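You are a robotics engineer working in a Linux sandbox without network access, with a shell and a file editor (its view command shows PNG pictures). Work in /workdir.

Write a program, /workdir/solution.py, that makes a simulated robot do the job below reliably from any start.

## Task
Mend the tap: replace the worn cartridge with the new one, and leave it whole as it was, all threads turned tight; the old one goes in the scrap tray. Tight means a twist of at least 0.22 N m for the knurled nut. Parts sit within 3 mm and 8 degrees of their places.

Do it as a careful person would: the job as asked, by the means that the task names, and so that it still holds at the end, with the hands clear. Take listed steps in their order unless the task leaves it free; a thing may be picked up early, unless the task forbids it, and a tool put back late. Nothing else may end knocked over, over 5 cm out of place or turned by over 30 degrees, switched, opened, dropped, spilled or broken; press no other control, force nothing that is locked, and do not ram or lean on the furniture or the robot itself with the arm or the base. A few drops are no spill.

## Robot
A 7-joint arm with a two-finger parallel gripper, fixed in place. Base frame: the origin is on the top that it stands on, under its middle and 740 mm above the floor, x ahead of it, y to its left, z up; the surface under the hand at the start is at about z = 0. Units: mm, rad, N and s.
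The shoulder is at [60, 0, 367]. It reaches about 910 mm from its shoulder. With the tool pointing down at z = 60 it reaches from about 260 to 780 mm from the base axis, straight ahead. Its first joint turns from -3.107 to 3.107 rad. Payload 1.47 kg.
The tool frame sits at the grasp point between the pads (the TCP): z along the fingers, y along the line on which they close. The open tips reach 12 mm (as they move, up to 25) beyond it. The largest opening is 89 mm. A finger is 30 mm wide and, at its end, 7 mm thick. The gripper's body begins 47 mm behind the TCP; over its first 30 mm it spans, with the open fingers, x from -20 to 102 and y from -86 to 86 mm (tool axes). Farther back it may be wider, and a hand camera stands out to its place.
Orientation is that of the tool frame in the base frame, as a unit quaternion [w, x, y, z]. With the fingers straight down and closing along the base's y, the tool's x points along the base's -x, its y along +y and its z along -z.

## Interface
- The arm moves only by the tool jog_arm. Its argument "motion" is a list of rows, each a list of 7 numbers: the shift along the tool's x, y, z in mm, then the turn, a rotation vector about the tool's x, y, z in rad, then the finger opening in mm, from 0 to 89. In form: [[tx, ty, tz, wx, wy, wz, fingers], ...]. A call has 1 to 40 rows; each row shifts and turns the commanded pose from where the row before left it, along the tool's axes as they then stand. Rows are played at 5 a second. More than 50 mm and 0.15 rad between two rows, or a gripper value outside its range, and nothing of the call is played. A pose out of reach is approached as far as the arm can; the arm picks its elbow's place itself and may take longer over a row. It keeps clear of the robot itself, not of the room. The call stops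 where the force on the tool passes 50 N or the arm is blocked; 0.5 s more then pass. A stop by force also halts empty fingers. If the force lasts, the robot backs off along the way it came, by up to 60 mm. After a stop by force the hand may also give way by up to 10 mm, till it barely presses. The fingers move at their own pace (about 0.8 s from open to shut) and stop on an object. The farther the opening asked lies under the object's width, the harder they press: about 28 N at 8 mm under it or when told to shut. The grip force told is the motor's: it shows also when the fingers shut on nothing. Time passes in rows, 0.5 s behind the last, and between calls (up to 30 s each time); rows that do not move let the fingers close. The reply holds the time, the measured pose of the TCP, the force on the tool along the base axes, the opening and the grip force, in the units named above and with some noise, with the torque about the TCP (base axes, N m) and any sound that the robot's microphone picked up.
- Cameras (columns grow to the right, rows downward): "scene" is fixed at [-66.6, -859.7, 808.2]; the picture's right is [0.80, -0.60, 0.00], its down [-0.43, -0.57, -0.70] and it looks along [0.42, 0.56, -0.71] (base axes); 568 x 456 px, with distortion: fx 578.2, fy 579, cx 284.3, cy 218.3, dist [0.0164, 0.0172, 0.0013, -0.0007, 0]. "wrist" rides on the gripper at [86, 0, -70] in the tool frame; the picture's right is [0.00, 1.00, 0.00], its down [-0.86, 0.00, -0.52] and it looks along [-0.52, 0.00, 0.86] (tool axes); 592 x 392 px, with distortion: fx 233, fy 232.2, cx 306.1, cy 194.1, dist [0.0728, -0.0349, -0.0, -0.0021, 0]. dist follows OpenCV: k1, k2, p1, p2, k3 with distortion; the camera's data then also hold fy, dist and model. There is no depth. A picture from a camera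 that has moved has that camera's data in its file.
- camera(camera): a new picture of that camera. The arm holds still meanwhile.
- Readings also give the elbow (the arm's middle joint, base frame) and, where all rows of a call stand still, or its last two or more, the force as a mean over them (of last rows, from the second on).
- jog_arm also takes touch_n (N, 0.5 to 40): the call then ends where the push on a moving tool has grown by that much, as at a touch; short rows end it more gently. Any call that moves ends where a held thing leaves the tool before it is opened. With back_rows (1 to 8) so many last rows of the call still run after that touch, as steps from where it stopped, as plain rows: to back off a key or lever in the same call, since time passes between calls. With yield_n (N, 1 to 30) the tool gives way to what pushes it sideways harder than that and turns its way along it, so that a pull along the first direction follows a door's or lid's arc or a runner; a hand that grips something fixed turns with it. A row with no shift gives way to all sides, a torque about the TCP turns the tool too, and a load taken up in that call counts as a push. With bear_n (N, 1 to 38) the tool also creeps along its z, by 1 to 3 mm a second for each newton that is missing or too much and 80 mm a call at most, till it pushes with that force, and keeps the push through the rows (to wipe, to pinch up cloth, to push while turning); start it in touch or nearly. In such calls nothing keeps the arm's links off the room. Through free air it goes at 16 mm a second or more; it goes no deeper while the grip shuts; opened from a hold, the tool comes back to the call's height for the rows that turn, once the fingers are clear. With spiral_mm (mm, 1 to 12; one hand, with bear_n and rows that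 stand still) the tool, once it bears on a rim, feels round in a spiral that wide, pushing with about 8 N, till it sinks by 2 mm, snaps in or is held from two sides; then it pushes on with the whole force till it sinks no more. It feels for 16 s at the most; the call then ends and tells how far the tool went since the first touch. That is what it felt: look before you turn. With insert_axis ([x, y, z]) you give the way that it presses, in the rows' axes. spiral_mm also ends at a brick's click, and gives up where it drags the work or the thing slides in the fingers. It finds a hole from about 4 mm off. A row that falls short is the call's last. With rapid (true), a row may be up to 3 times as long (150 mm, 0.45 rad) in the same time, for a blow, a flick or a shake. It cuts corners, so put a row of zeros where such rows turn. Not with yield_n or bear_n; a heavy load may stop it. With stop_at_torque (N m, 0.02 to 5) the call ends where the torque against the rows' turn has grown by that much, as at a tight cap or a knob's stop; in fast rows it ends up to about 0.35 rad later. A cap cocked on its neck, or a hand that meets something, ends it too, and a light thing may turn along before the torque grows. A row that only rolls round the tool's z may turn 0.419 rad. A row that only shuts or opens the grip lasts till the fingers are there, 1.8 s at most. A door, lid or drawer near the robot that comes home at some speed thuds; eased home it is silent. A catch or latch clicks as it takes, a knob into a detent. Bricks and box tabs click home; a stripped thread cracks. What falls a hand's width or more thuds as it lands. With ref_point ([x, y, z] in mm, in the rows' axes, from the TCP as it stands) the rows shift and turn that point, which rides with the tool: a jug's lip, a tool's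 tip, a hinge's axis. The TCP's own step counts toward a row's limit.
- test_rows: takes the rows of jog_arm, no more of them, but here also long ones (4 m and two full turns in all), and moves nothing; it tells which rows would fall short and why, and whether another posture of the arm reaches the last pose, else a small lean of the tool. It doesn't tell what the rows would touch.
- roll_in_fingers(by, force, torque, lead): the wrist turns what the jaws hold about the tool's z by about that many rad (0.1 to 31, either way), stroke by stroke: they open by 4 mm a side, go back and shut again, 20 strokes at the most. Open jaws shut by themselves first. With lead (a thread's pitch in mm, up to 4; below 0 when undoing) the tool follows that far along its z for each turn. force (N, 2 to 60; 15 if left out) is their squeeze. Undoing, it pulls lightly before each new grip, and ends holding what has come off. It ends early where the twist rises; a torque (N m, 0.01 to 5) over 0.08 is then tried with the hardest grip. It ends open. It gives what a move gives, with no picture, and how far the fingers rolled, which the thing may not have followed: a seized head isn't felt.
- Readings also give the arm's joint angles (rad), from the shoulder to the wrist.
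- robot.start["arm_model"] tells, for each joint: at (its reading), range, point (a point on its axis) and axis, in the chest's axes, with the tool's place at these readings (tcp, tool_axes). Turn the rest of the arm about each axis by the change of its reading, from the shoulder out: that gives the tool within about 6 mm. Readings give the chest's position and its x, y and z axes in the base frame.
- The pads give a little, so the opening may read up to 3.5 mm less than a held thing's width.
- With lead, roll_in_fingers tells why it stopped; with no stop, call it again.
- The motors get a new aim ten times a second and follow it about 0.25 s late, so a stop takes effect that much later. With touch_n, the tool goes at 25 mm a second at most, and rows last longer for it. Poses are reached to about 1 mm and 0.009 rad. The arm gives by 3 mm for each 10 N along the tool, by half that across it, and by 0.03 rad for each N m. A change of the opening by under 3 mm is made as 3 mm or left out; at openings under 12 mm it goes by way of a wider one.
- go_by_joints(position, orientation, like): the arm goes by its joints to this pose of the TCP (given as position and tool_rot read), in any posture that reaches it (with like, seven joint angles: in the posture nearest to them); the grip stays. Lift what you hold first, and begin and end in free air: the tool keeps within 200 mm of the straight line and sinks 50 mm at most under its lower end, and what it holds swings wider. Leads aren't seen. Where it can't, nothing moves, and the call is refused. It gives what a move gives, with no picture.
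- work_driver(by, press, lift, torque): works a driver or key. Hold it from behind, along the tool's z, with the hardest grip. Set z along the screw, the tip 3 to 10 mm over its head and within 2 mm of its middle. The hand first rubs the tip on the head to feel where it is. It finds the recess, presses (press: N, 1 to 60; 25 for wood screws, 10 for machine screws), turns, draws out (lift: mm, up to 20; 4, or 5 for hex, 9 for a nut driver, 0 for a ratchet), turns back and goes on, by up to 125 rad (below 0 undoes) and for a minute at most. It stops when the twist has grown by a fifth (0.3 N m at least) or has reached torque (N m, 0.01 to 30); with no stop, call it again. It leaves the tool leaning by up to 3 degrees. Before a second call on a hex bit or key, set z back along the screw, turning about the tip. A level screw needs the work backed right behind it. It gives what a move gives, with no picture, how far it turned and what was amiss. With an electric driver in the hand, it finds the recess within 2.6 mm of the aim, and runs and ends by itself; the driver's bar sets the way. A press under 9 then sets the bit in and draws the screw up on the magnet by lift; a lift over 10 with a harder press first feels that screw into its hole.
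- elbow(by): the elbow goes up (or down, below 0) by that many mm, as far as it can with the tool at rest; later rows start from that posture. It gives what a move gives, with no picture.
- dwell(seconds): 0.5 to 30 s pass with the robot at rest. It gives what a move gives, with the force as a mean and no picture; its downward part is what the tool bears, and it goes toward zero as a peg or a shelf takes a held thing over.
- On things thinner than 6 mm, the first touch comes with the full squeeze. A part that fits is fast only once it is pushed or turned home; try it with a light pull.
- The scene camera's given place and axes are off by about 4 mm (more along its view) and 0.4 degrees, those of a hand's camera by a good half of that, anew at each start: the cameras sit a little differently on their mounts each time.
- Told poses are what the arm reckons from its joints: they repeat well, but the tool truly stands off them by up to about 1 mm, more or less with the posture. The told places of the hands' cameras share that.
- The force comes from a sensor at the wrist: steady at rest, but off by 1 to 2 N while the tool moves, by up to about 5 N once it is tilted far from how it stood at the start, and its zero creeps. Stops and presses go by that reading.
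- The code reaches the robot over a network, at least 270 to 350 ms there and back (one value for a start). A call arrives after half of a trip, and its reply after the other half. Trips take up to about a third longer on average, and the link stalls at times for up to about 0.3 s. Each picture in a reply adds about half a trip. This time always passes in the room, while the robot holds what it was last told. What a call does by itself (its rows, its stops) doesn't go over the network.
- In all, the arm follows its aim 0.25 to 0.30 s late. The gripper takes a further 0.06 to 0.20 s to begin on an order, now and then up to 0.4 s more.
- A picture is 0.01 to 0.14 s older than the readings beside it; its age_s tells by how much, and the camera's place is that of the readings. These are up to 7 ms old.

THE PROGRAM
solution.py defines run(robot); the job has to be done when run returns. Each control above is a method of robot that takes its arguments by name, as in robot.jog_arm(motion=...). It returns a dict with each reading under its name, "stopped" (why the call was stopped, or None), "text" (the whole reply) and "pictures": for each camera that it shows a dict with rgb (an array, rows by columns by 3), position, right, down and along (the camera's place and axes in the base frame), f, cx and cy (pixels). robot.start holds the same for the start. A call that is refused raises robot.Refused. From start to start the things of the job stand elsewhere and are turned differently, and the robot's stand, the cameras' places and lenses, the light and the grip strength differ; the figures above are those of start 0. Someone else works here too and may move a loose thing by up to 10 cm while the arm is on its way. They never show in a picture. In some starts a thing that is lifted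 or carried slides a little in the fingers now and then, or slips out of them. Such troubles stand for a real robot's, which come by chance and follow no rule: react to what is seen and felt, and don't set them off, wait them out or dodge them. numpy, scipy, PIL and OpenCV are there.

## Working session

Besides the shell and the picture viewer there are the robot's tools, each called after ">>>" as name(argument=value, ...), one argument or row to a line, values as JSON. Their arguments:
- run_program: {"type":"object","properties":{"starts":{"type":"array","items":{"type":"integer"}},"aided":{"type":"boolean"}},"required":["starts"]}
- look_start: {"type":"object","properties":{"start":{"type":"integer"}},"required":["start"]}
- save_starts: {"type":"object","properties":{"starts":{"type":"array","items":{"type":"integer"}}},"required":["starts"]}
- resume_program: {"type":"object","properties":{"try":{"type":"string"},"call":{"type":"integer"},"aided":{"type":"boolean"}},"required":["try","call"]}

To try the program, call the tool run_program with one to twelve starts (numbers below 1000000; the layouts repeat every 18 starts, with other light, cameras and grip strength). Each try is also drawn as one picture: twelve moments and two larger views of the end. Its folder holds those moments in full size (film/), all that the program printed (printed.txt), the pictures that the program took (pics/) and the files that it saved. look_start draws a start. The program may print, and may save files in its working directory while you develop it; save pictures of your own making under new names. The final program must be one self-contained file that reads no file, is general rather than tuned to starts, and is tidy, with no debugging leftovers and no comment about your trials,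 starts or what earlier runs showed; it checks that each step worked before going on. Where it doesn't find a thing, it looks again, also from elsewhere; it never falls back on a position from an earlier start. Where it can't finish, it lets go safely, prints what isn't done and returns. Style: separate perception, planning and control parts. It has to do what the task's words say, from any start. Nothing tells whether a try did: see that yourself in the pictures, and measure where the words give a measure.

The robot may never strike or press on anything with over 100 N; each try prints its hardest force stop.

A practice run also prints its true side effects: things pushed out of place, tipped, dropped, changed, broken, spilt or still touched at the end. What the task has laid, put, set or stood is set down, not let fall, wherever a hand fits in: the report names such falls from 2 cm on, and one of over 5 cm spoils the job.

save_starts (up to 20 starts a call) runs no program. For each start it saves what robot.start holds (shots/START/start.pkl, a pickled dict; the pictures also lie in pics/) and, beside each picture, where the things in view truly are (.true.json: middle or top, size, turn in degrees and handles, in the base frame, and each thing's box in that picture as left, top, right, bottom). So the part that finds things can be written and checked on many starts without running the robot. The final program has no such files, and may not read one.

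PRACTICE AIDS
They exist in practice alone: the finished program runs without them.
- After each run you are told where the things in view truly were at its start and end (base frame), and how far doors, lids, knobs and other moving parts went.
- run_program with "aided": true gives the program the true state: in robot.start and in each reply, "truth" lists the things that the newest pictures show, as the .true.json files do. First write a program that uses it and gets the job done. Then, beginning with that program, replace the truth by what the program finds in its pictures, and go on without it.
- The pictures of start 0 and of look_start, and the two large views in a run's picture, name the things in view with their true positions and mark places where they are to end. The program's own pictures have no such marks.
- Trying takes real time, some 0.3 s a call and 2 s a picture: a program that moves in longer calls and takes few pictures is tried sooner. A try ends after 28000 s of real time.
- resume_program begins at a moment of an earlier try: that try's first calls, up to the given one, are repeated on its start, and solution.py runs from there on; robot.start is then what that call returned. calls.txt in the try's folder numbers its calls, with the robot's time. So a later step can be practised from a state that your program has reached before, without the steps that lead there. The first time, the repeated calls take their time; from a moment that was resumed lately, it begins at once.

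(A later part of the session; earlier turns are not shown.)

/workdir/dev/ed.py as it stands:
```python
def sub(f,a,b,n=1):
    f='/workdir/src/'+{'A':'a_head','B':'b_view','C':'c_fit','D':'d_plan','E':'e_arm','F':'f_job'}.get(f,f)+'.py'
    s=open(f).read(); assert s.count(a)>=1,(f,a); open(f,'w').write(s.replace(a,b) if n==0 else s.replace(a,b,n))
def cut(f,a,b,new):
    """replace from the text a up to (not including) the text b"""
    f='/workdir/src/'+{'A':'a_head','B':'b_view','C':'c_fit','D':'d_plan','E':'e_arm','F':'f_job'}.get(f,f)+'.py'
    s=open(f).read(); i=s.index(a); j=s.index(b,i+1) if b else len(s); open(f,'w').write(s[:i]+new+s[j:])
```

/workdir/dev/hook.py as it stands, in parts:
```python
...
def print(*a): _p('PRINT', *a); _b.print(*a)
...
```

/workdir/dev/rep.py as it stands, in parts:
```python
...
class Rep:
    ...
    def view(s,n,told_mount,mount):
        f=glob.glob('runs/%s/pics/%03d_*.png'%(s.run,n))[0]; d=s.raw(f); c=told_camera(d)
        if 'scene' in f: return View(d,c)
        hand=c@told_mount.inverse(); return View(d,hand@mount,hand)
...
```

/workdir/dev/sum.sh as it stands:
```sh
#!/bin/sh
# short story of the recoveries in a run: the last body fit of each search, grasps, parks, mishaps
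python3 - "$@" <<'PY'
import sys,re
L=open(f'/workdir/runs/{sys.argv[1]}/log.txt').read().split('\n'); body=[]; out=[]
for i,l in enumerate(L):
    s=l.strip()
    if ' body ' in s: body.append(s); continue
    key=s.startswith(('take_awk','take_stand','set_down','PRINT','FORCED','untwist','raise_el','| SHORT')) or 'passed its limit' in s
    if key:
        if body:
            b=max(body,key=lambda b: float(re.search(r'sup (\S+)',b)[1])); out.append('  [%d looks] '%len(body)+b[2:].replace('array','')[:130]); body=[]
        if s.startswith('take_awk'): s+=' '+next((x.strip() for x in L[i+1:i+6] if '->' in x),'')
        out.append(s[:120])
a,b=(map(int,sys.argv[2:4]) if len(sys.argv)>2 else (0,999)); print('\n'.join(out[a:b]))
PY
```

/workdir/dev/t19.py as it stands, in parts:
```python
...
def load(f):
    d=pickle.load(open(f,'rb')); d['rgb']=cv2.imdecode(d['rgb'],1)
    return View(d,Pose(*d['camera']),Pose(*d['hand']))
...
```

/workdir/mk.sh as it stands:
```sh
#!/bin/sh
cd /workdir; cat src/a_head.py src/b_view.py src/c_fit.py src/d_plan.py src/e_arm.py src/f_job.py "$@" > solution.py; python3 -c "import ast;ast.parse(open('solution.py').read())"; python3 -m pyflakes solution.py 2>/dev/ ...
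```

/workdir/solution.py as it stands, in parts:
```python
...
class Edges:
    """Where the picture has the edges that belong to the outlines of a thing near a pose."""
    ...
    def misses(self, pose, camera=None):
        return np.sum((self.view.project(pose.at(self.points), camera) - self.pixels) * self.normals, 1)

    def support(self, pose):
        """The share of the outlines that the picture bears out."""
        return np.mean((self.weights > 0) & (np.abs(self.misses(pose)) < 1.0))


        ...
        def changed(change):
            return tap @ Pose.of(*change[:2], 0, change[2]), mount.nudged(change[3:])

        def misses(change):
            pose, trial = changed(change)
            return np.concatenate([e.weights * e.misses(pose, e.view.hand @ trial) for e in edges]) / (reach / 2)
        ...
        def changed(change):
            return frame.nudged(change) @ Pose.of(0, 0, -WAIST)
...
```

```bash
cd /workdir && grep -A8 "^ *press t" runs/074_start319/log.txt | cut -c1-170; tail -22 runs/074_start319/calls.txt | cut -c1-150
```

```text
press t=726 dome cover 24
  | stop: stopped in row 7: TOUCH [406.7 -53.  144.4] [-0.4  0.5  0.2] 28.1
  press t=730 24
    | stop: stopped in row 13: TOUCH [408.1 -52.9 143.3] [1.  0.8 1.3] 27.6
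    | heard: snap
  -> True
press_on t=738 handle
  put_on t=738 handle
    take_loose t=738 handle
      take_standing t=738 handle
        choose t=738 
--
  press t=782 handle 24
    | stop: stopped in row 10: TOUCH [407.  -52.6 176.8] [ 0.   0.1 -0.3] 13.9
    press t=786 24
      | stop: stopped in row 13: TOUCH [407.3 -52.4 175.7] [-0.6 -0.1 -0.6] 11.3
      | heard: snap
    -> True
  height_on_tap t=793 handle
    | #9 fit handle sup 0.65 moved [ 0.  -0.  -0.3] tilt 0.0 err [-0.3  0.3 -0.3] -1deg tilt 0
    -> np.float64(-0.2609849417264342
244 754.8 s jog_arm
245 756.1 s jog_arm
246 756.5 s camera
247 758.8 s jog_arm
248 760.9 s test_rows
249 765.0 s jog_arm
250 765.3 s camera
251 767.8 s jog_arm
252 768.1 s camera
253 774.9 s jog_arm
254 775.2 s camera
255 777.5 s jog_arm
256 779.1 s jog_arm
257 779.5 s camera
258 781.5 s jog_arm
259 782.7 s jog_arm
260 785.6 s jog_arm
261 789.0 s jog_arm
262 790.5 s jog_arm
263 791.8 s jog_arm
264 793.4 s jog_arm
265 793.8 s camera
```

```bash
cd /workdir && ./mk.sh dev/hook.py
```

```text
(no output)
```

>>> run_program(
  starts=[327,328,329,330,331,332,333,334,335,336,337,338],
  aided=true,
)

```text
start 327: the program ran to its end; ended at 795 s after 280 calls; force stops 0; side effects: none; picture: runs/075_start327/film.png
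truly, at the start (base frame, mm): new cartridge middle [480.0, -445.0, 33.0], turned -35.0 degrees; dome cover middle [400.0, -325.0, 104.0], turned -180.0 degrees; tap handle middle [400.0, -298.0, 138.0], turned -180.0 degrees; scrap top [640.0, -244.0, 4.0], turned -151.0 degrees; tool box lid middle [-50.0, -599.0, 167.0], turned to -0.0 degrees (shut 0.0, open 105.0)
truly, at the end (base frame, mm): dome cover middle [400.0, -325.0, 104.0], turned 175.0 degrees; tap handle middle [401.0, -298.0, 138.0], turned 178.0 degrees; worn cartridge middle [644.0, -241.0, 37.0], turned -163.0 degrees; scrap top [640.0, -244.0, 4.0], turned -151.0 degrees; scrap tray middle [640.0, -244.0, 13.0], turned -151.0 degrees; tap leaflet middle [629.0, -606.0, 133.0], turned -179.0 degrees
truly, parts that move: tool box lid turns from 0 (shut) to 105 (open) degrees: -0 at the start, -0 to -0 on the way, -0 at the end
Mishap: the new cartridge slipped out of the fingers.
The tap is mended.
t 794.4 looks 66 cpu 76

start 328: the program ran to its end; ended at 730 s after 248 calls; force stops 0; side effects: none; picture: runs/075_start328/film.png
truly, at the start (base frame, mm): new cartridge middle [272.0, 160.0, 33.0], turned -128.0 degrees; dome cover middle [407.0, 18.0, 104.0], turned -135.0 degrees; tap handle middle [387.0, 37.0, 138.0], turned -135.0 degrees; scrap top [496.0, 285.0, 4.0], turned -172.0 degrees; scrap tray middle [496.0, 285.0, 13.0], turned -172.0 degrees
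truly, at the end (base frame, mm): dome cover middle [407.0, 18.0, 104.0], turned -135.0 degrees; tap handle middle [387.0, 37.0, 138.0], turned -134.0 degrees; worn cartridge middle [489.0, 281.0, 37.0], turned -127.0 degrees; scrap top [496.0, 285.0, 4.0], turned -172.0 degrees; scrap tray middle [496.0, 285.0, 13.0], turned -172.0 degrees; tap leaflet middle [736.0, 105.0, 133.0], turned -123.0 degrees
truly, parts that move: tool box lid turns from 0 (shut) to 105 (open) degrees: -0 at the start, -0 to -0 on the way, -0 at the end
The tap is mended.
t 729.5 looks 58 cpu 63

start 329: the program ran to its end; ended at 716 s after 245 calls; force stops 0; side effects: none; picture: runs/075_start329/film.png
truly, at the start (base frame, mm): new cartridge middle [117.0, -524.0, 33.0], turned 123.0 degrees; dome cover middle [325.0, -500.0, 104.0], turned -90.0 degrees; tap handle middle [298.0, -500.0, 138.0], turned -90.0 degrees; scrap top [286.0, -171.0, 4.0], turned -87.0 degrees
truly, at the end (base frame, mm): dome cover middle [325.0, -500.0, 104.0], turned -90.0 degrees; tap handle middle [298.0, -500.0, 138.0], turned -91.0 degrees; worn cartridge middle [294.0, -185.0, 37.0], turned -90.0 degrees; scrap top [286.0, -171.0, 4.0], turned -87.0 degrees; tap leaflet middle [550.0, -388.0, 133.0], turned -74.0 degrees; scrap tray middle [286.0, -171.0, 13.0], turned -87.0 degrees
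The tap is mended.
t 716.2 looks 57 cpu 68

start 330: the program ran to its end; ended at 1156 s after 399 calls; force stops 1, the hardest at 50 N; side effects: none; picture: runs/075_start330/film.png
truly, at the start (base frame, mm): new cartridge middle [405.0, -5.0, 33.0], turned -123.0 degrees; dome cover middle [325.0, 200.0, 104.0], turned -90.0 degrees; tap handle middle [298.0, 200.0, 138.0], turned -90.0 degrees; scrap top [290.0, 452.0, 4.0], turned -51.0 degrees; tap leaflet middle [486.0, 315.0, 133.0], turned -89.0 degrees
truly, at the end (base frame, mm): dome cover middle [325.0, 200.0, 104.0], turned -90.0 degrees; tap handle middle [298.0, 201.0, 138.0], turned -91.0 degrees; worn cartridge middle [280.0, 462.0, 37.0], turned -102.0 degrees; scrap top [290.0, 452.0, 4.0], turned -51.0 degrees; tap leaflet middle [486.0, 315.0, 133.0], turned -89.0 degrees; scrap tray middle [290.0, 452.0, 13.0], turned -51.0 degrees
truly, parts that move: tool box lid turns from 0 (shut) to 105 (open) degrees: -0 at the start, -0 to -0 on the way, -0 at the end
Mishap: the handle slipped out of the fingers.
Mishap: the handle slipped out of the fingers.
Mishap: the handle is not seen on the tap.
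The tap is mended.
t 1156.3 looks 97 cpu 139

start 331: the program ran to its end; ended at 729 s after 249 calls; force stops 0; side effects: none; picture: runs/075_start331/film.png
truly, at the start (base frame, mm): new cartridge middle [425.0, 54.0, 33.0], turned 172.0 degrees; dome cover middle [442.0, -18.0, 104.0], turned -135.0 degrees; tap handle middle [423.0, 2.0, 138.0], turned -135.0 degrees; scrap top [545.0, 247.0, 4.0], turned -134.0 degrees; tap leaflet middle [749.0, 41.0, 133.0], turned -137.0 degrees; scrap tray middle [545.0, 247.0, 13.0], turned -134.0 degrees
truly, at the end (base frame, mm): dome cover middle [442.0, -18.0, 104.0], turned -135.0 degrees; tap handle middle [423.0, 2.0, 138.0], turned -135.0 degrees; worn cartridge middle [545.0, 256.0, 37.0], turned -149.0 degrees; scrap top [545.0, 247.0, 4.0], turned -134.0 degrees; tap leaflet middle [749.0, 41.0, 133.0], turned -137.0 degrees; scrap tray middle [545.0, 247.0, 13.0], turned -134.0 degrees
The tap is mended.
t 728.4 looks 57 cpu 63

start 332: the program ran to its end; ended at 724 s after 248 calls; force stops 0; side effects: none; picture: runs/075_start332/film.png
truly, at the start (base frame, mm): new cartridge middle [706.0, 92.0, 33.0], turned -73.0 degrees; dome cover middle [550.0, 275.0, 104.0], turned 0.0 degrees; tap handle middle [550.0, 248.0, 138.0], turned 0.0 degrees; scrap top [297.0, 328.0, 4.0], turned 9.0 degrees; tap leaflet middle [404.0, 532.0, 133.0], turned 2.0 degrees; scrap tray middle [297.0, 328.0, 13.0], turned 9.0 degrees
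truly, at the end (base frame, mm): dome cover middle [550.0, 275.0, 104.0], turned -4.0 degrees; tap handle middle [550.0, 248.0, 138.0], turned -1.0 degrees; worn cartridge middle [275.0, 320.0, 37.0], turned -111.0 degrees; scrap top [297.0, 328.0, 4.0], turned 9.0 degrees; tap leaflet middle [404.0, 532.0, 133.0], turned 2.0 degrees; scrap tray middle [297.0, 328.0, 13.0], turned 9.0 degrees
The tap is mended.
t 723.6 looks 58 cpu 72

start 333: the program ran to its end; ended at 769 s after 245 calls; force stops 0; side effects: none; picture: runs/075_start333/film.png
truly, at the start (base frame, mm): new cartridge middle [377.0, -91.0, 33.0], turned -75.0 degrees; dome cover middle [301.0, -18.0, 104.0], turned -135.0 degrees; tap handle middle [281.0, 2.0, 138.0], turned -135.0 degrees; scrap top [382.0, 246.0, 4.0], turned -147.0 degrees; tool box lid middle [176.0, -530.0, 167.0], turned to -0.0 degrees (shut 0.0, open 105.0)
truly, at the end (base frame, mm): dome cover middle [301.0, -18.0, 104.0], turned -139.0 degrees; tap handle middle [281.0, 1.0, 138.0], turned -135.0 degrees; worn cartridge middle [385.0, 241.0, 37.0], turned -161.0 degrees; scrap top [382.0, 246.0, 4.0], turned -147.0 degrees; scrap tray middle [382.0, 246.0, 13.0], turned -147.0 degrees; tap leaflet middle [636.0, 108.0, 133.0], turned -130.0 degrees
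truly, parts that move: tool box lid turns from 0 (shut) to 105 (open) degrees: -0 at the start, -0 to -0 on the way, -0 at the end
Mishap: the knurled nut slipped out of the fingers.
The tap is mended.
t 768.4 looks 60 cpu 76

start 334: the program ran to its end; ended at 802 s after 262 calls; force stops 0; side effects: none; picture: runs/075_start334/film.png
truly, at the start (base frame, mm): new cartridge middle [433.0, 123.0, 33.0], turned 1.0 degrees; dome cover middle [442.0, -18.0, 104.0], turned -135.0 degrees; tap handle middle [423.0, 2.0, 138.0], turned -135.0 degrees; scrap top [618.0, 232.0, 4.0], turned -154.0 degrees
truly, at the end (base frame, mm): dome cover middle [442.0, -18.0, 104.0], turned -135.0 degrees; tap handle middle [423.0, 2.0, 138.0], turned -136.0 degrees; worn cartridge middle [609.0, 241.0, 37.0], turned -117.0 degrees; scrap top [618.0, 232.0, 4.0], turned -154.0 degrees; tap leaflet middle [761.0, 31.0, 133.0], turned -137.0 degrees; scrap tray middle [618.0, 232.0, 13.0], turned -154.0 degrees
truly, parts that move: tool box lid turns from 0 (shut) to 105 (open) degrees: -0 at the start, -0 to -0 on the way, -0 at the end
Mishap: the new cartridge slipped out of the fingers.
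The tap is mended.
t 801.5 looks 66 cpu 73

start 335: the program ran to its end; ended at 675 s after 242 calls; force stops 0; side effects: none; picture: runs/075_start335/film.png
truly, at the start (base frame, mm): new cartridge middle [578.0, -9.0, 33.0], turned 134.0 degrees; dome cover middle [583.0, 195.0, 104.0], turned -135.0 degrees; tap handle middle [564.0, 214.0, 138.0], turned -135.0 degrees; scrap top [632.0, 419.0, 4.0], turned -146.0 degrees; scrap tray middle [632.0, 419.0, 13.0], turned -146.0 degrees
truly, at the end (base frame, mm): dome cover middle [583.0, 195.0, 104.0], turned -135.0 degrees; tap handle middle [564.0, 214.0, 138.0], turned -136.0 degrees; worn cartridge middle [606.0, 407.0, 37.0], turned -116.0 degrees; scrap top [632.0, 419.0, 4.0], turned -146.0 degrees; scrap tray middle [632.0, 419.0, 13.0], turned -146.0 degrees; tap leaflet middle [983.0, 259.0, 133.0], turned -144.0 degrees
truly, parts that move: tool box lid turns from 0 (shut) to 105 (open) degrees: -0 at the start, -0 to -0 on the way, -0 at the end
The tap is mended.
t 674.5 looks 57 cpu 56

start 336: the program ran to its end; ended at 1163 s after 402 calls; force stops 0; side effects: none; picture: runs/075_start336/film.png
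truly, at the start (base frame, mm): new cartridge middle [153.0, -348.0, 33.0], turned 54.0 degrees; dome cover middle [200.0, -225.0, 104.0], turned 180.0 degrees; tap handle middle [200.0, -198.0, 138.0], turned 180.0 degrees; scrap top [511.0, -171.0, 4.0], turned 147.0 degrees; scrap tray middle [511.0, -171.0, 13.0], turned 147.0 degrees; tap leaflet middle [437.0, -421.0, 133.0], turned -169.0 degrees
truly, at the end (base frame, mm): dome cover middle [200.0, -225.0, 104.0], turned -180.0 degrees; tap handle middle [200.0, -198.0, 138.0], turned -180.0 degrees; worn cartridge middle [500.0, -166.0, 37.0], turned -160.0 degrees; scrap top [511.0, -171.0, 4.0], turned 147.0 degrees; tap leaflet middle [437.0, -421.0, 133.0], turned -169.0 degrees; scrap tray middle [511.0, -171.0, 13.0], turned 147.0 degrees
truly, parts that move: tool box lid turns from 0 (shut) to 105 (open) degrees: -0 at the start, -0 to -0 on the way, -0 at the end
Mishap: the knurled nut slipped out of the fingers.
Mishap: the knurled nut slipped out of the fingers.
The tap is mended.
t 1162.7 looks 95 cpu 133

start 337: the program ran to its end; ended at 794 s after 266 calls; force stops 0; side effects: none; picture: runs/075_start337/film.png
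truly, at the start (base frame, mm): new cartridge middle [350.0, 50.0, 33.0], turned 148.0 degrees; dome cover middle [407.0, -53.0, 104.0], turned -135.0 degrees; tap handle middle [387.0, -34.0, 138.0], turned -135.0 degrees; scrap top [557.0, 192.0, 4.0], turned -121.0 degrees; tap leaflet middle [672.0, -69.0, 133.0], turned -120.0 degrees
truly, at the end (base frame, mm): dome cover middle [407.0, -53.0, 104.0], turned -141.0 degrees; tap handle middle [388.0, -34.0, 138.0], turned -134.0 degrees; worn cartridge middle [549.0, 202.0, 37.0], turned -107.0 degrees; scrap top [557.0, 192.0, 4.0], turned -121.0 degrees; tap leaflet middle [672.0, -69.0, 133.0], turned -120.0 degrees; scrap tray middle [557.0, 192.0, 13.0], turned -121.0 degrees
truly, parts that move: tool box lid turns from 0 (shut) to 105 (open) degrees: -0 at the start, -0 to -0 on the way, -0 at the end
The tap is mended.
t 793.4 looks 64 cpu 77

start 338: the program ran to its end; ended at 775 s after 258 calls; force stops 0; side effects: none; picture: runs/075_start338/film.png
truly, at the start (base frame, mm): new cartridge middle [278.0, -158.0, 33.0], turned 60.0 degrees; dome cover middle [442.0, -18.0, 104.0], turned -135.0 degrees; tap handle middle [423.0, 2.0, 138.0], turned -135.0 degrees; scrap top [680.0, 165.0, 4.0], turned -119.0 degrees; tool box lid middle [318.0, -530.0, 167.0], turned to -0.0 degrees (shut 0.0, open 105.0); tool box middle [318.0, -530.0, 62.0], turned -135.0 degrees
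truly, at the end (base frame, mm): dome cover middle [442.0, -18.0, 104.0], turned -135.0 degrees; tap handle middle [422.0, 2.0, 138.0], turned -134.0 degrees; worn cartridge middle [680.0, 195.0, 37.0], turned -14.0 degrees; scrap top [680.0, 165.0, 4.0], turned -119.0 degrees; tap leaflet middle [794.0, -3.0, 133.0], turned -131.0 degrees; scrap tray middle [680.0, 165.0, 13.0], turned -119.0 degrees
truly, parts that move: tool box lid turns from 0 (shut) to 105 (open) degrees: -0 at the start, -0 to -0 on the way, -0 at the end
The tap is mended.
t 775.1 looks 60 cpu 71
```

```bash
cd /workdir && cat > dev/yaws.py <<'E'
import sys,glob,pickle,os
for run in sys.argv[1:]:
    out=[]
    last=None
    for f in sorted(glob.glob(f'/workdir/runs/{run}/*.pkl')):
        d=pickle.load(open(f,'rb'))
        t={x['name']:x for x in d['truth'] or []}.get('dome cover')
        if t:
            y=round(t['yaw']); 
            if y!=last: out.append(f"{os.path.basename(f)[:-4]}:{y}(z{t['centre'][2]:.0f})")
            last=y
    print(run,' '.join(out))
E
python3 dev/yaws.py 075_start327 075_start332 075_start333 075_start337 075_start335 072_start325 071_start309; for s in 327 332 333 337; do grep -A5 "^    press t.*dome" runs/075_start$s/log.txt | cut -c1-150; done; dev/sum.sh 075_start330
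```

```text
075_start327 001_survey:-180(z104) 010_note_grip:180(z104) 011_park:-180(z57) 012_check_hold:180(z14) 053_check_hold:175(z170)
075_start332 001_survey:0(z104) 044_check_hold:-4(z171)
075_start333 001_survey:-135(z104) 047_check_hold:-140(z170) 049_check_hold:-139(z105)
075_start337 001_survey:-135(z104) 011_park:165(z56) 041_take_standing:164(z14) 050_check_hold:-136(z168) 052_check_hold:-141(z105)
075_start335 001_survey:-135(z104)
072_start325 001_survey:180(z104) 043_note_grip:-180(z14) 048_height_on_tap:-178(z104)
071_start309 001_survey:180(z104) 010_note_grip:-180(z104) 011_park:180(z56) 012_check_hold:-180(z14) 013_unscrew:180(z14) 046_check_hold:179(z121) 050_height_on_tap:178(z104)
    press t=718 dome cover 24
      | stop: stopped in row 8: TOUCH [ 400.3 -324.4  144.2] [0.1 1.5 0.6] 27.7
      press t=722 24
        | stop: stopped in row 16: TOUCH [ 400.9 -324.2  143.2] [0.7 2.8 1.8] 29.6
        | heard: snap
      -> True
    press t=634 dome cover 24
      | stop: stopped in row 8: TOUCH [550.5 276.3 144.2] [-1.   0.2 -0.1] 27.9
      press t=638 24
        | heard: snap
      -> True
    height_on_tap t=646 dome cover
    press t=696 dome cover 24
      | stop: stopped in row 8: TOUCH [301.2 -17.7 144.3] [0.4 0.  0.6] 28.5
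      press t=699 24
        | stop: stopped in row 13: TOUCH [302.4 -18.8 142.8] [-1.3  1.1  5. ] 30.7
        | heard: snap
      -> True
    press t=710 dome cover 24
      | stop: stopped in row 8: TOUCH [406.  -54.5 143.8] [-0.3  0.3  0.8] 28.1
      press t=715 24
        | stop: stopped in row 15: TOUCH [407.8 -55.1 142.6] [ 0.3 -1.1  2.6] 27.7
        | heard: snap
      -> True
set_down t=54 [180. 300.  30.] y180 p0 r-1.9
set_down t=111 [119.5 400.3  27.6] y-30 p0 r2.0
set_down t=285 [220.1 220.1  27.4] y40 p-0 r0.3
set_down t=340 [282.5 461.9  66.1] y160 p0 r-1.7
  [1 looks] #21 body worn cartridge [277.9 453.9   0. ] sup 0.75 tilt 1 TRUE (0, ([ 2.1, -0.1, -1.1]))
take_standing t=389 new cartridge
raise_elbow t=389
set_down t=422 [374.9 -44.3  61.1] y-139 p20 r2.3
take_standing t=444 new cartridge
raise_elbow t=444
take_standing t=508 knurled nut
take_standing t=667 dome cover
| stop: stopped in row 14: the force on the tool passed its limit at 50 N (the [326.4 200.5 143.6] [ 0.2 -0.1 -0.1] 27.5
take_standing t=751 handle
PRINT Mishap: the handle slipped out of the fingers.
  [2 looks] #64 body handle [ 94.5 274.1   0. ] sup 0.33 tilt 89 TRUE (90, ([10.6, 20.4,  3. ]))
take_awkward t=832 handle -> [128.  309.9  36.8] y-24 p-0 r1.8
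set_down t=887 [175.5 596.5  18.9] y79 p-60 r0.0
raise_elbow t=906
  [1 looks] #69 body handle [190.2 610.1   0. ] sup 0.69 tilt 1 TRUE (0, ([-24.7,  -8.9,  -0.9]))
take_standing t=932 handle
PRINT Mishap: the handle slipped out of the fingers.
  [1 looks] #77 body handle [180.7 607.9  -0. ] sup 0.73 tilt 1 TRUE (0, ([-24.8,  -7.9,  -1. ]))
take_standing t=995 handle
  [1 looks] #82 body handle [181.1 607.8   0. ] sup 0.73 tilt 1 TRUE (0, ([-25. ,  -7.9,  -0.7]))
take_standing t=1041 handle
PRINT Mishap: the handle is not seen on the tap.
PRINT The tap is mended.
```

```bash
cd /workdir && n=$(grep -n "passed its limit" runs/075_start330/log.txt | head -1 | cut -d: -f1); sed -n "$((n-8)),$((n+6))p" runs/075_start330/log.txt | cut -c1-190; n=$(grep -n "PRINT Mishap: the handle is not seen" runs/075_start330/log.txt | head -1 | cut -d: -f1); sed -n "$((n-32)),\$p" runs/075_start330/log.txt | cut -c1-170
```

```text
          | #53 slide dome cover sup 0.69 moved [0.2 0.  0.2] tilt 0.3 err [ 0.  -0.3  0.8] -0deg tilt 0
        -> [325.8 200.1  91.2] y180 p-0 r-2.5
    height_on_tap t=732 dome cover
      | #54 fit dome cover sup 0.51 moved [-0.1  0.   0.6] tilt 0.0 err [-0.4  0.4 -0.5] -0deg tilt 0
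      -> np.float64(0.5518801518543626)
    press t=735 dome cover 24
      | stop: stopped in row 7: TOUCH [325.4 199.1 144.8] [-0.2 -0.1  0.5] 27.5
      press t=742 24
        | stop: stopped in row 14: the force on the tool passed its limit at 50 N (the [326.4 200.5 143.6] [ 0.2 -0.1 -0.1] 27.5
        | heard: snap
      -> True
    height_on_tap t=751 dome cover
      | #55 fit dome cover sup 0.63 moved [-0. -0. -2.] tilt 0.0 err [-0.4  0.4 -2. ] -0deg tilt 0
      -> np.float64(-2.0026025064770465
  press_on t=751 handle
            travel t=1034 [168.2 600.1 110. ] y-149 p-0 r-2.3
            | #82 body handle [181.1 607.8   0. ] sup 0.73 tilt 1 TRUE (0, array([-25. ,  -7.9,  -0.7]))
        take_standing t=1041 handle
          choose t=1041 
            -> [182.3 607.8  29.4] y-164 p-7 r-2.0
          travel t=1052 [196.3 611.8 150. ] y-164 p-7 r-2.1
          | #85 fit handle sup 0.74 moved [-0.8 -0.5  0.1] tilt 0.1 err [-0.6  0.4  0.2] -1deg tilt 0
          | #86 fit handle sup 0.75 moved [-0.3 -0.1  0. ] tilt 0.1 err [-0.3  0.4  0.2] -1deg tilt 0
          | #87 fit handle sup 0.86 moved [ 0.1  0.5 -0. ] tilt 0.1 err [-0.5  0.   0.2] -0deg tilt 0
          note_grip t=1067 handle [179.2 607.1   0.1] y17 p-0 r1.1
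            | #88 fit handle sup 0.78 moved [-0.1  0.1  0. ] tilt 0.1 err [-0.5 -0.   0.2] -1deg tilt 0
            | #88 fit handle sup 0.84 moved [ 0.1  0.  -0.1] tilt 0.1 err [-0.5 -0.   0.1] -1deg tilt 0
            held [ -1.9  -0.1 -29.1] y180 p-7 r0.0 gap 39.6
          -> True
      bring_over_tap t=1074 handle np.float64(3.135427718986743)
        travel t=1074 [323.7 199.6 184.1] y-0 p-7 r0.6
          | way 144,-408,44 137,-401,44 131,-394,44 123,-379,44 115,-363,44 108,-348,44 101,-333,44 95,-318,56 90,-302,56 85,-287,74 80,-271,86 76,-256,86 73,-241,86 70,-
        check_hold t=1086
          | #89 slide handle sup 0.75 moved [ 2.2 -0.   0.3] tilt 4.9 err [ 3.  -0.2  2.7] 1deg tilt 4
        check_hold t=1090
          | #90 slide handle sup 0.79 moved [-0.1 -0.  -0.1] tilt 0.2 err [ 1.  -1.   0.5] 1deg tilt 1
      sink t=1090 handle
        | stop: stopped in row 25: TOUCH [325.8 199.7 153.2] [-0.3 -0.1  0.6] 39.6
        check_hold t=1097
          | #91 slide handle sup 0.75 moved [-0.2  0.  -0.2] tilt 0.2 err [1.3 0.1 0.2] 1deg tilt 0
        -> [327.1 199.5 124.5] y180 p-0 r-2.5
    height_on_tap t=1101 handle
      | #92 fit handle sup 0.31 moved [-0.   0.   0.5] tilt 0.0 err [-0.2 -0.  -1.5] 1deg tilt 0
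      | #93 fit handle sup 0.24 moved [-0.   0.   1.3] tilt 0.0 err [-0.2  0.  -0.7] -1deg tilt 0
      | #94 fit handle sup 0.26 moved [-0.1  0.   1.8] tilt 0.0 err [-0.2  0.  -0.1] -0deg tilt 0
      RAISED Missed the handle is not seen on the tap
    RAISED Missed the handle is not seen on the tap
PRINT Mishap: the handle is not seen on the tap.
  recover t=1107 
    search t=1111 handle
      spot_on_tap t=1112 handle
        travel t=1112 [325.4 199.5 200. ] y37 p-0 r0.0
        | #95 fit handle sup 0.72 moved [-0.5  0.4 -0.9] tilt 2.1 err [-0.3  0.7 -1.4] -1deg tilt 0
        | #95 fit handle sup 0.14 moved [ 1.1  1.6 -3.4] tilt 5.3 err [ 1.8  0.6 10.6] 3deg tilt 0
        | #95 fit handle sup 0.12 moved [-4.6  3.3  3.1] tilt 6.4 err [-1.9  5.2 29.1] -6deg tilt 0
        -> True
  press_on t=1116 handle
    put_on t=1116 handle
      reach_round t=1116 handle 
        travel t=1118 [325.4 199.5 207.1] y180 p-0 r-2.5
    height_on_tap t=1136 handle
      | #96 fit handle sup 0.71 moved [0.  0.  1.4] tilt 0.0 err [ 0.1 -0.  -0.6] -2deg tilt 0
      -> np.float64(1.4210891400473997)
    press t=1138 handle 24
      | stop: stopped in row 10: TOUCH [325.3 199.3 177.1] [-0.2  0.6  0.8] 14.5
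      press t=1144 24
        | stop: stopped in row 13: TOUCH [324.8 199.5 176.1] [0.4 0.1 0.1] 13.9
        | heard: snap
      -> True
    height_on_tap t=1152 handle
      | #97 fit handle sup 0.76 moved [ 0.  -0.  -0.7] tilt 0.0 err [ 0.1  1.  -0.7] -2deg tilt 0
      -> np.float64(-0.7267888018473627
  let_go t=1152
PRINT The tap is mended.
```

```bash
cd /workdir && ./mk.sh && awk 'length>120{print FILENAME": "FNR": "length}' solution.py; python3 -m pyflakes solution.py; grep -n "open(\|pickle\|truth\|start [0-9]\|trial\|debug\|TODO" solution.py; wc -l solution.py; python3 - <<'E'
import ast,re
src=open('/workdir/solution.py').read(); t=ast.parse(src)
names=[n.name for n in ast.walk(t) if isinstance(n,(ast.FunctionDef,ast.ClassDef))]
for n in t.body:
    if isinstance(n,ast.Assign):
        for x in ast.walk(n.targets[0]):
            if isinstance(x,ast.Name): names.append(x.id)
print('unused:',[n for n in set(names) if len(re.findall(r'\b'+n+r'\b',src))<2])
E
cp solution.py dev/clean_076.py
```

```text
465:            pose, trial = changed(change)
466:            return np.concatenate([e.weights * e.misses(pose, e.view.hand @ trial) for e in edges]) / (reach / 2)
703:        support, *chance = (Edges(view, trial, [outline], 2).support(trial) for trial in [pose] + beside)
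2097 solution.py
unused: ['__matmul__']
python3.13: No module named pyflakes
```

```bash
cd /workdir && python3 - <<'E'
exec(open('/workdir/dev/ed.py').read())
sub('C','''            pose, trial = changed(change)
            return np.concatenate([e.weights * e.misses(pose, e.view.hand @ trial) for e in edges]) / (reach / 2)''','''            pose, camera = changed(change)
            return np.concatenate([e.weights * e.misses(pose, e.view.hand @ camera) for e in edges]) / (reach / 2)''')
sub('C','''(Edges(view, trial, [outline], 2).support(trial) for trial in [pose] + beside)''','''(Edges(view, guess, [outline], 2).support(guess) for guess in [pose] + beside)''')
E
./mk.sh; python3 - <<'E'
import ast,re,builtins,symtable
src=open('/workdir/solution.py').read(); t=ast.parse(src)
imported=[a.asname or a.name for n in t.body if isinstance(n,(ast.Import,ast.ImportFrom)) for a in n.names]
print('unused imports',[n for n in imported if len(re.findall(r'\b'+n+r'\b',src))<2])
top=symtable.symtable(src,'s','exec'); G={s.get_name() for s in top.get_symbols() if s.is_assigned() or s.is_imported() or s.is_namespace()}
def walk(tb):
    for s in tb.get_symbols():
        if s.is_global() and s.get_name() not in G and not hasattr(builtins,s.get_name()): print('undefined',tb.get_name(),s.get_name())
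    for c in tb.get_children(): walk(c)
walk(top)
# unused locals/arguments
for f in ast.walk(t):
    if isinstance(f,ast.FunctionDef):
        loads={n.id for n in ast.walk(f) if isinstance(n,ast.Name) and isinstance(n.ctx,ast.Load)}
        stores={n.id for n in ast.walk(f) if isinstance(n,ast.Name) and isinstance(n.ctx,ast.Store)}|{a.arg for a in f.args.args}
        u=stores-loads-{'_','self'}
        if u: print('unused',f.name,u)
# attributes used on self.arm / self.plan that don't exist
import importlib.util
sp=importlib.util.spec_from_file_location('s','/workdir/solution.py'); m=importlib.util.module_from_spec(sp); import sys; sys.modules['s']=m; sp.loader.exec_module(m)
for pre,cls in (('arm',m.Arm),('plan',m.Planner)):
    own=set(dir(cls))|set(re.findall(r'self\.(\w+)',src))
    print(pre,[a for a in set(re.findall(r'self\.'+pre+r'\.(\w+)',src)) if a not in own])
E
awk 'length>120' solution.py; cp solution.py dev/clean_076.py
```

```text
unused imports []
arm []
plan []
```

>>> run_program(
  starts=[1001,1002,1003,1004,1005,1006,1007,1008,1009,1010,1011,1012],
)

```text
start 1001: the program ran to its end; ended at 771 s after 274 calls; force stops 0; side effects: none; picture: runs/076_start1001/film.png
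truly, at the start (base frame, mm): new cartridge middle [578.0, -9.0, 33.0], turned 134.0 degrees; dome cover middle [583.0, 195.0, 104.0], turned -135.0 degrees; tap handle middle [564.0, 214.0, 138.0], turned -135.0 degrees; scrap top [632.0, 419.0, 4.0], turned -146.0 degrees; tool box lid middle [459.0, -317.0, 167.0], turned to -0.0 degrees (shut 0.0, open 105.0)
truly, at the end (base frame, mm): dome cover middle [583.0, 195.0, 104.0], turned -135.0 degrees; tap handle middle [564.0, 214.0, 138.0], turned -135.0 degrees; worn cartridge middle [607.0, 403.0, 37.0], turned -116.0 degrees; scrap top [632.0, 419.0, 4.0], turned -146.0 degrees; scrap tray middle [632.0, 419.0, 13.0], turned -146.0 degrees; tap leaflet middle [983.0, 259.0, 133.0], turned -144.0 degrees
truly, parts that move: tool box lid turns from 0 (shut) to 105 (open) degrees: -0 at the start, -0 to -0 on the way, -0 at the end
The tap is mended.

start 1002: the program ran to its end; ended at 817 s after 268 calls; force stops 0; side effects: none; picture: runs/076_start1002/film.png
truly, at the start (base frame, mm): new cartridge middle [153.0, -348.0, 33.0], turned 54.0 degrees; dome cover middle [200.0, -225.0, 104.0], turned -180.0 degrees; tap handle middle [200.0, -198.0, 138.0], turned -180.0 degrees; scrap top [511.0, -171.0, 4.0], turned 147.0 degrees; tap leaflet middle [437.0, -421.0, 133.0], turned -169.0 degrees
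truly, at the end (base frame, mm): dome cover middle [200.0, -225.0, 104.0], turned -180.0 degrees; tap handle middle [200.0, -198.0, 138.0], turned -179.0 degrees; worn cartridge middle [505.0, -176.0, 37.0], turned -34.0 degrees; scrap top [511.0, -171.0, 4.0], turned 147.0 degrees; tap leaflet middle [437.0, -421.0, 133.0], turned -169.0 degrees; scrap tray middle [511.0, -171.0, 13.0], turned 147.0 degrees
truly, parts that move: tool box lid turns from 0 (shut) to 105 (open) degrees: -0 at the start, -0 to -0 on the way, -0 at the end
Mishap: the dome cover was not where the fingers reached for it.
The tap is mended.

start 1003: the program ran to its end; ended at 724 s after 258 calls; force stops 0; side effects: none; picture: runs/076_start1003/film.png
truly, at the start (base frame, mm): new cartridge middle [350.0, 50.0, 33.0], turned 148.0 degrees; dome cover middle [407.0, -53.0, 104.0], turned -135.0 degrees; tap handle middle [387.0, -34.0, 138.0], turned -135.0 degrees; scrap top [557.0, 192.0, 4.0], turned -121.0 degrees; tap leaflet middle [672.0, -69.0, 133.0], turned -120.0 degrees
truly, at the end (base frame, mm): dome cover middle [407.0, -53.0, 104.0], turned -135.0 degrees; tap handle middle [387.0, -34.0, 138.0], turned -134.0 degrees; worn cartridge middle [551.0, 179.0, 37.0], turned -123.0 degrees; scrap top [557.0, 192.0, 4.0], turned -121.0 degrees; tap leaflet middle [672.0, -69.0, 133.0], turned -120.0 degrees; scrap tray middle [557.0, 192.0, 13.0], turned -121.0 degrees
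The tap is mended.

start 1004: the program ran to its end; ended at 731 s after 240 calls; force stops 0; side effects: none; picture: runs/076_start1004/film.png
truly, at the start (base frame, mm): new cartridge middle [278.0, -158.0, 33.0], turned 60.0 degrees; dome cover middle [442.0, -18.0, 104.0], turned -135.0 degrees; tap handle middle [423.0, 2.0, 138.0], turned -135.0 degrees; scrap top [680.0, 165.0, 4.0], turned -119.0 degrees; tool box lid middle [318.0, -530.0, 167.0], turned to -0.0 degrees (shut 0.0, open 105.0); tool box middle [318.0, -530.0, 62.0], turned -135.0 degrees
truly, at the end (base frame, mm): dome cover middle [442.0, -18.0, 104.0], turned -135.0 degrees; tap handle middle [423.0, 2.0, 138.0], turned -135.0 degrees; worn cartridge middle [659.0, 177.0, 37.0], turned 17.0 degrees; scrap top [680.0, 165.0, 4.0], turned -119.0 degrees; tap leaflet middle [794.0, -3.0, 133.0], turned -131.0 degrees; scrap tray middle [680.0, 165.0, 13.0], turned -119.0 degrees
truly, parts that move: tool box lid turns from 0 (shut) to 105 (open) degrees: -0 at the start, -0 to -0 on the way, -0 at the end
The tap is mended.

start 1005: the program ran to its end; ended at 781 s after 253 calls; force stops 0; side effects: none; picture: runs/076_start1005/film.png
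truly, at the start (base frame, mm): new cartridge middle [177.0, 298.0, 33.0], turned 72.0 degrees; dome cover middle [325.0, 500.0, 104.0], turned -90.0 degrees; tap handle middle [298.0, 500.0, 138.0], turned -90.0 degrees; scrap top [219.0, 761.0, 4.0], turned -90.0 degrees
truly, at the end (base frame, mm): dome cover middle [325.0, 500.0, 104.0], turned 6.0 degrees; tap handle middle [298.0, 500.0, 138.0], turned -90.0 degrees; worn cartridge middle [214.0, 731.0, 37.0], turned -88.0 degrees; scrap top [219.0, 761.0, 4.0], turned -90.0 degrees; scrap tray middle [219.0, 761.0, 13.0], turned -90.0 degrees; tap leaflet middle [528.0, 814.0, 133.0], turned -74.0 degrees
Mishap: the dome cover slipped out of the fingers.
The tap is mended.

start 1006: the program ran to its end; ended at 756 s after 260 calls; force stops 0; side effects: none; picture: runs/076_start1006/film.png
truly, at the start (base frame, mm): new cartridge middle [210.0, -112.0, 33.0], turned -170.0 degrees; dome cover middle [442.0, -18.0, 104.0], turned -135.0 degrees; tap handle middle [423.0, 2.0, 138.0], turned -135.0 degrees; scrap top [657.0, 234.0, 4.0], turned -133.0 degrees
truly, at the end (base frame, mm): dome cover middle [442.0, -18.0, 104.0], turned -135.0 degrees; tap handle middle [422.0, 1.0, 138.0], turned -133.0 degrees; worn cartridge middle [638.0, 219.0, 37.0], turned 3.0 degrees; scrap top [657.0, 234.0, 4.0], turned -133.0 degrees; tap leaflet middle [728.0, -12.0, 133.0], turned -124.0 degrees; scrap tray middle [657.0, 234.0, 13.0], turned -133.0 degrees
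truly, parts that move: tool box lid turns from 0 (shut) to 105 (open) degrees: -0 at the start, -0 to -0 on the way, -0 at the end
The tap is mended.

start 1007: the program ran to its end; ended at 496 s after 177 calls; force stops 1, the hardest at 50 N; side effects: porch tool box was pushed out of place; picture: runs/076_start1007/film.png
truly, at the start (base frame, mm): new cartridge middle [267.0, -130.0, 33.0], turned -71.0 degrees; dome cover middle [407.0, 88.0, 104.0], turned -135.0 degrees; tap handle middle [387.0, 108.0, 138.0], turned -135.0 degrees; scrap top [534.0, 368.0, 4.0], turned -140.0 degrees
truly, at the end (base frame, mm): new cartridge middle [368.0, -62.0, 18.0], turned -75.0 degrees; knurled nut middle [241.0, 280.0, 8.0], turned -18.0 degrees; dome cover middle [380.0, 260.0, 14.0], turned -135.0 degrees; tap handle middle [274.0, 174.0, 16.0], turned -74.0 degrees; worn cartridge middle [531.0, 371.0, 37.0], turned -128.0 degrees; scrap top [534.0, 368.0, 4.0], turned -140.0 degrees; tool box lid middle [268.0, -480.0, 167.0], turned to -0.0 degrees (shut 0.0, open 105.0); tool box middle [269.0, -481.0, 62.0], turned -139.0 degrees
truly, parts that move: tool box lid turns from 0 (shut) to 105 (open) degrees: -0 at the start, -0 to -0 on the way, -0 at the end
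Mishap: the worn cartridge slipped out of the fingers.
Mishap: the new cartridge slipped out of the fingers.
Mishap: the arm was stopped in row 15: the force on the tool passed its limit at 50 N (the readings are from after the stop).
Mishap: the arm was stopped in row 3: the arm was blocked (hand on something outside).
Mishap: the arm was stopped in row 2: the arm was blocked (hand on something outside).
Mishap: the arm was stopped in row 2: the arm was blocked (hand on something outside).
Mishap: the arm was stopped in row 2: the arm was blocked (hand on something outside).
Gave up fitting the new cartridge: the arm was stopped in row 2: the arm was blocked (hand on something outside).
Not done: fitting the new cartridge; tightening the nut; pressing on the dome cover; pressing on the handle.

start 1008: the program ran to its end; ended at 1051 s after 379 calls; force stops 0; side effects: none; picture: runs/076_start1008/film.png
truly, at the start (base frame, mm): new cartridge middle [476.0, -621.0, 33.0], turned 119.0 degrees; dome cover middle [325.0, -500.0, 104.0], turned -90.0 degrees; tap handle middle [298.0, -500.0, 138.0], turned -90.0 degrees; scrap top [282.0, -183.0, 4.0], turned -122.0 degrees
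truly, at the end (base frame, mm): dome cover middle [325.0, -500.0, 104.0], turned -91.0 degrees; tap handle middle [298.0, -500.0, 138.0], turned -91.0 degrees; worn cartridge middle [289.0, -175.0, 37.0], turned -92.0 degrees; scrap top [282.0, -183.0, 4.0], turned -122.0 degrees; scrap tray middle [282.0, -183.0, 13.0], turned -122.0 degrees; tap leaflet middle [532.0, -188.0, 133.0], turned -88.0 degrees
truly, parts that move: tool box lid turns from 0 (shut) to 105 (open) degrees: -0 at the start, -0 to -0 on the way, -0 at the end
Mishap: the handle slipped out of the fingers.
Mishap: the knurled nut slipped out of the fingers.
Mishap: the new cartridge slipped out of the fingers.
Mishap: the handle has shifted in the fingers.
The tap is mended.

start 1009: the program ran to its end; ended at 766 s after 254 calls; force stops 0; side effects: none; picture: runs/076_start1009/film.png
truly, at the start (base frame, mm): new cartridge middle [48.0, -221.0, 33.0], turned -10.0 degrees; dome cover middle [200.0, -325.0, 104.0], turned -180.0 degrees; tap handle middle [200.0, -298.0, 138.0], turned -180.0 degrees; scrap top [375.0, -216.0, 4.0], turned 146.0 degrees; tap leaflet middle [293.0, -514.0, 133.0], turned -177.0 degrees
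truly, at the end (base frame, mm): dome cover middle [200.0, -325.0, 104.0], turned -180.0 degrees; tap handle middle [200.0, -298.0, 138.0], turned -180.0 degrees; worn cartridge middle [380.0, -203.0, 37.0], turned 176.0 degrees; scrap top [375.0, -216.0, 4.0], turned 146.0 degrees; tap leaflet middle [293.0, -514.0, 133.0], turned -177.0 degrees; scrap tray middle [375.0, -216.0, 13.0], turned 146.0 degrees
truly, parts that move: tool box lid turns from 0 (shut) to 105 (open) degrees: -0 at the start, -0 to -0 on the way, -0 at the end
The tap is mended.

start 1010: the program ran to its end; ended at 1053 s after 383 calls; force stops 0; side effects: none; picture: runs/076_start1010/film.png
truly, at the start (base frame, mm): new cartridge middle [366.0, 421.0, 33.0], turned -74.0 degrees; dome cover middle [442.0, 265.0, 104.0], turned -135.0 degrees; tap handle middle [423.0, 284.0, 138.0], turned -135.0 degrees; scrap top [560.0, 487.0, 4.0], turned -163.0 degrees
truly, at the end (base frame, mm): dome cover middle [442.0, 265.0, 104.0], turned -135.0 degrees; tap handle middle [424.0, 284.0, 138.0], turned -136.0 degrees; worn cartridge middle [539.0, 490.0, 37.0], turned -155.0 degrees; scrap top [560.0, 487.0, 4.0], turned -163.0 degrees; tap leaflet middle [649.0, 236.0, 133.0], turned -131.0 degrees; scrap tray middle [560.0, 487.0, 13.0], turned -163.0 degrees
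Mishap: the new cartridge slipped out of the fingers.
Mishap: the new cartridge slipped out of the fingers.
The tap is mended.

start 1011: the program ran to its end; ended at 1268 s after 429 calls; force stops 0; side effects: none; picture: runs/076_start1011/film.png
truly, at the start (base frame, mm): new cartridge middle [480.0, -446.0, 33.0], turned -35.0 degrees; dome cover middle [400.0, -325.0, 104.0], turned 180.0 degrees; tap handle middle [400.0, -298.0, 138.0], turned 180.0 degrees; scrap top [640.0, -244.0, 4.0], turned -151.0 degrees; scrap tray middle [640.0, -244.0, 13.0], turned -151.0 degrees
truly, at the end (base frame, mm): dome cover middle [400.0, -325.0, 104.0], turned 178.0 degrees; tap handle middle [400.0, -298.0, 138.0], turned 180.0 degrees; worn cartridge middle [635.0, -242.0, 37.0], turned -167.0 degrees; scrap top [640.0, -244.0, 4.0], turned -151.0 degrees; scrap tray middle [640.0, -244.0, 13.0], turned -151.0 degrees; tap leaflet middle [628.0, -606.0, 133.0], turned -179.0 degrees
Mishap: the handle slipped out of the fingers.
Mishap: the new cartridge slipped out of the fingers.
Mishap: the new cartridge was not reached.
The tap is mended.

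start 1012: the program ran to its end; ended at 743 s after 248 calls; force stops 0; side effects: none; picture: runs/076_start1012/film.png
truly, at the start (base frame, mm): new cartridge middle [272.0, 160.0, 33.0], turned -128.0 degrees; dome cover middle [407.0, 18.0, 104.0], turned -135.0 degrees; tap handle middle [387.0, 37.0, 138.0], turned -135.0 degrees; scrap top [496.0, 285.0, 4.0], turned -172.0 degrees; tool box lid middle [282.0, -494.0, 167.0], turned to -0.0 degrees (shut 0.0, open 105.0)
truly, at the end (base frame, mm): dome cover middle [407.0, 18.0, 104.0], turned -135.0 degrees; tap handle middle [388.0, 37.0, 138.0], turned -136.0 degrees; worn cartridge middle [493.0, 292.0, 37.0], turned -129.0 degrees; scrap top [496.0, 285.0, 4.0], turned -172.0 degrees; scrap tray middle [496.0, 285.0, 13.0], turned -172.0 degrees; tap leaflet middle [736.0, 105.0, 133.0], turned -123.0 degrees
truly, parts that move: tool box lid turns from 0 (shut) to 105 (open) degrees: -0 at the start, -0 to -0 on the way, -0 at the end
Mishap: the handle slipped out of the fingers.
The tap is mended.
```

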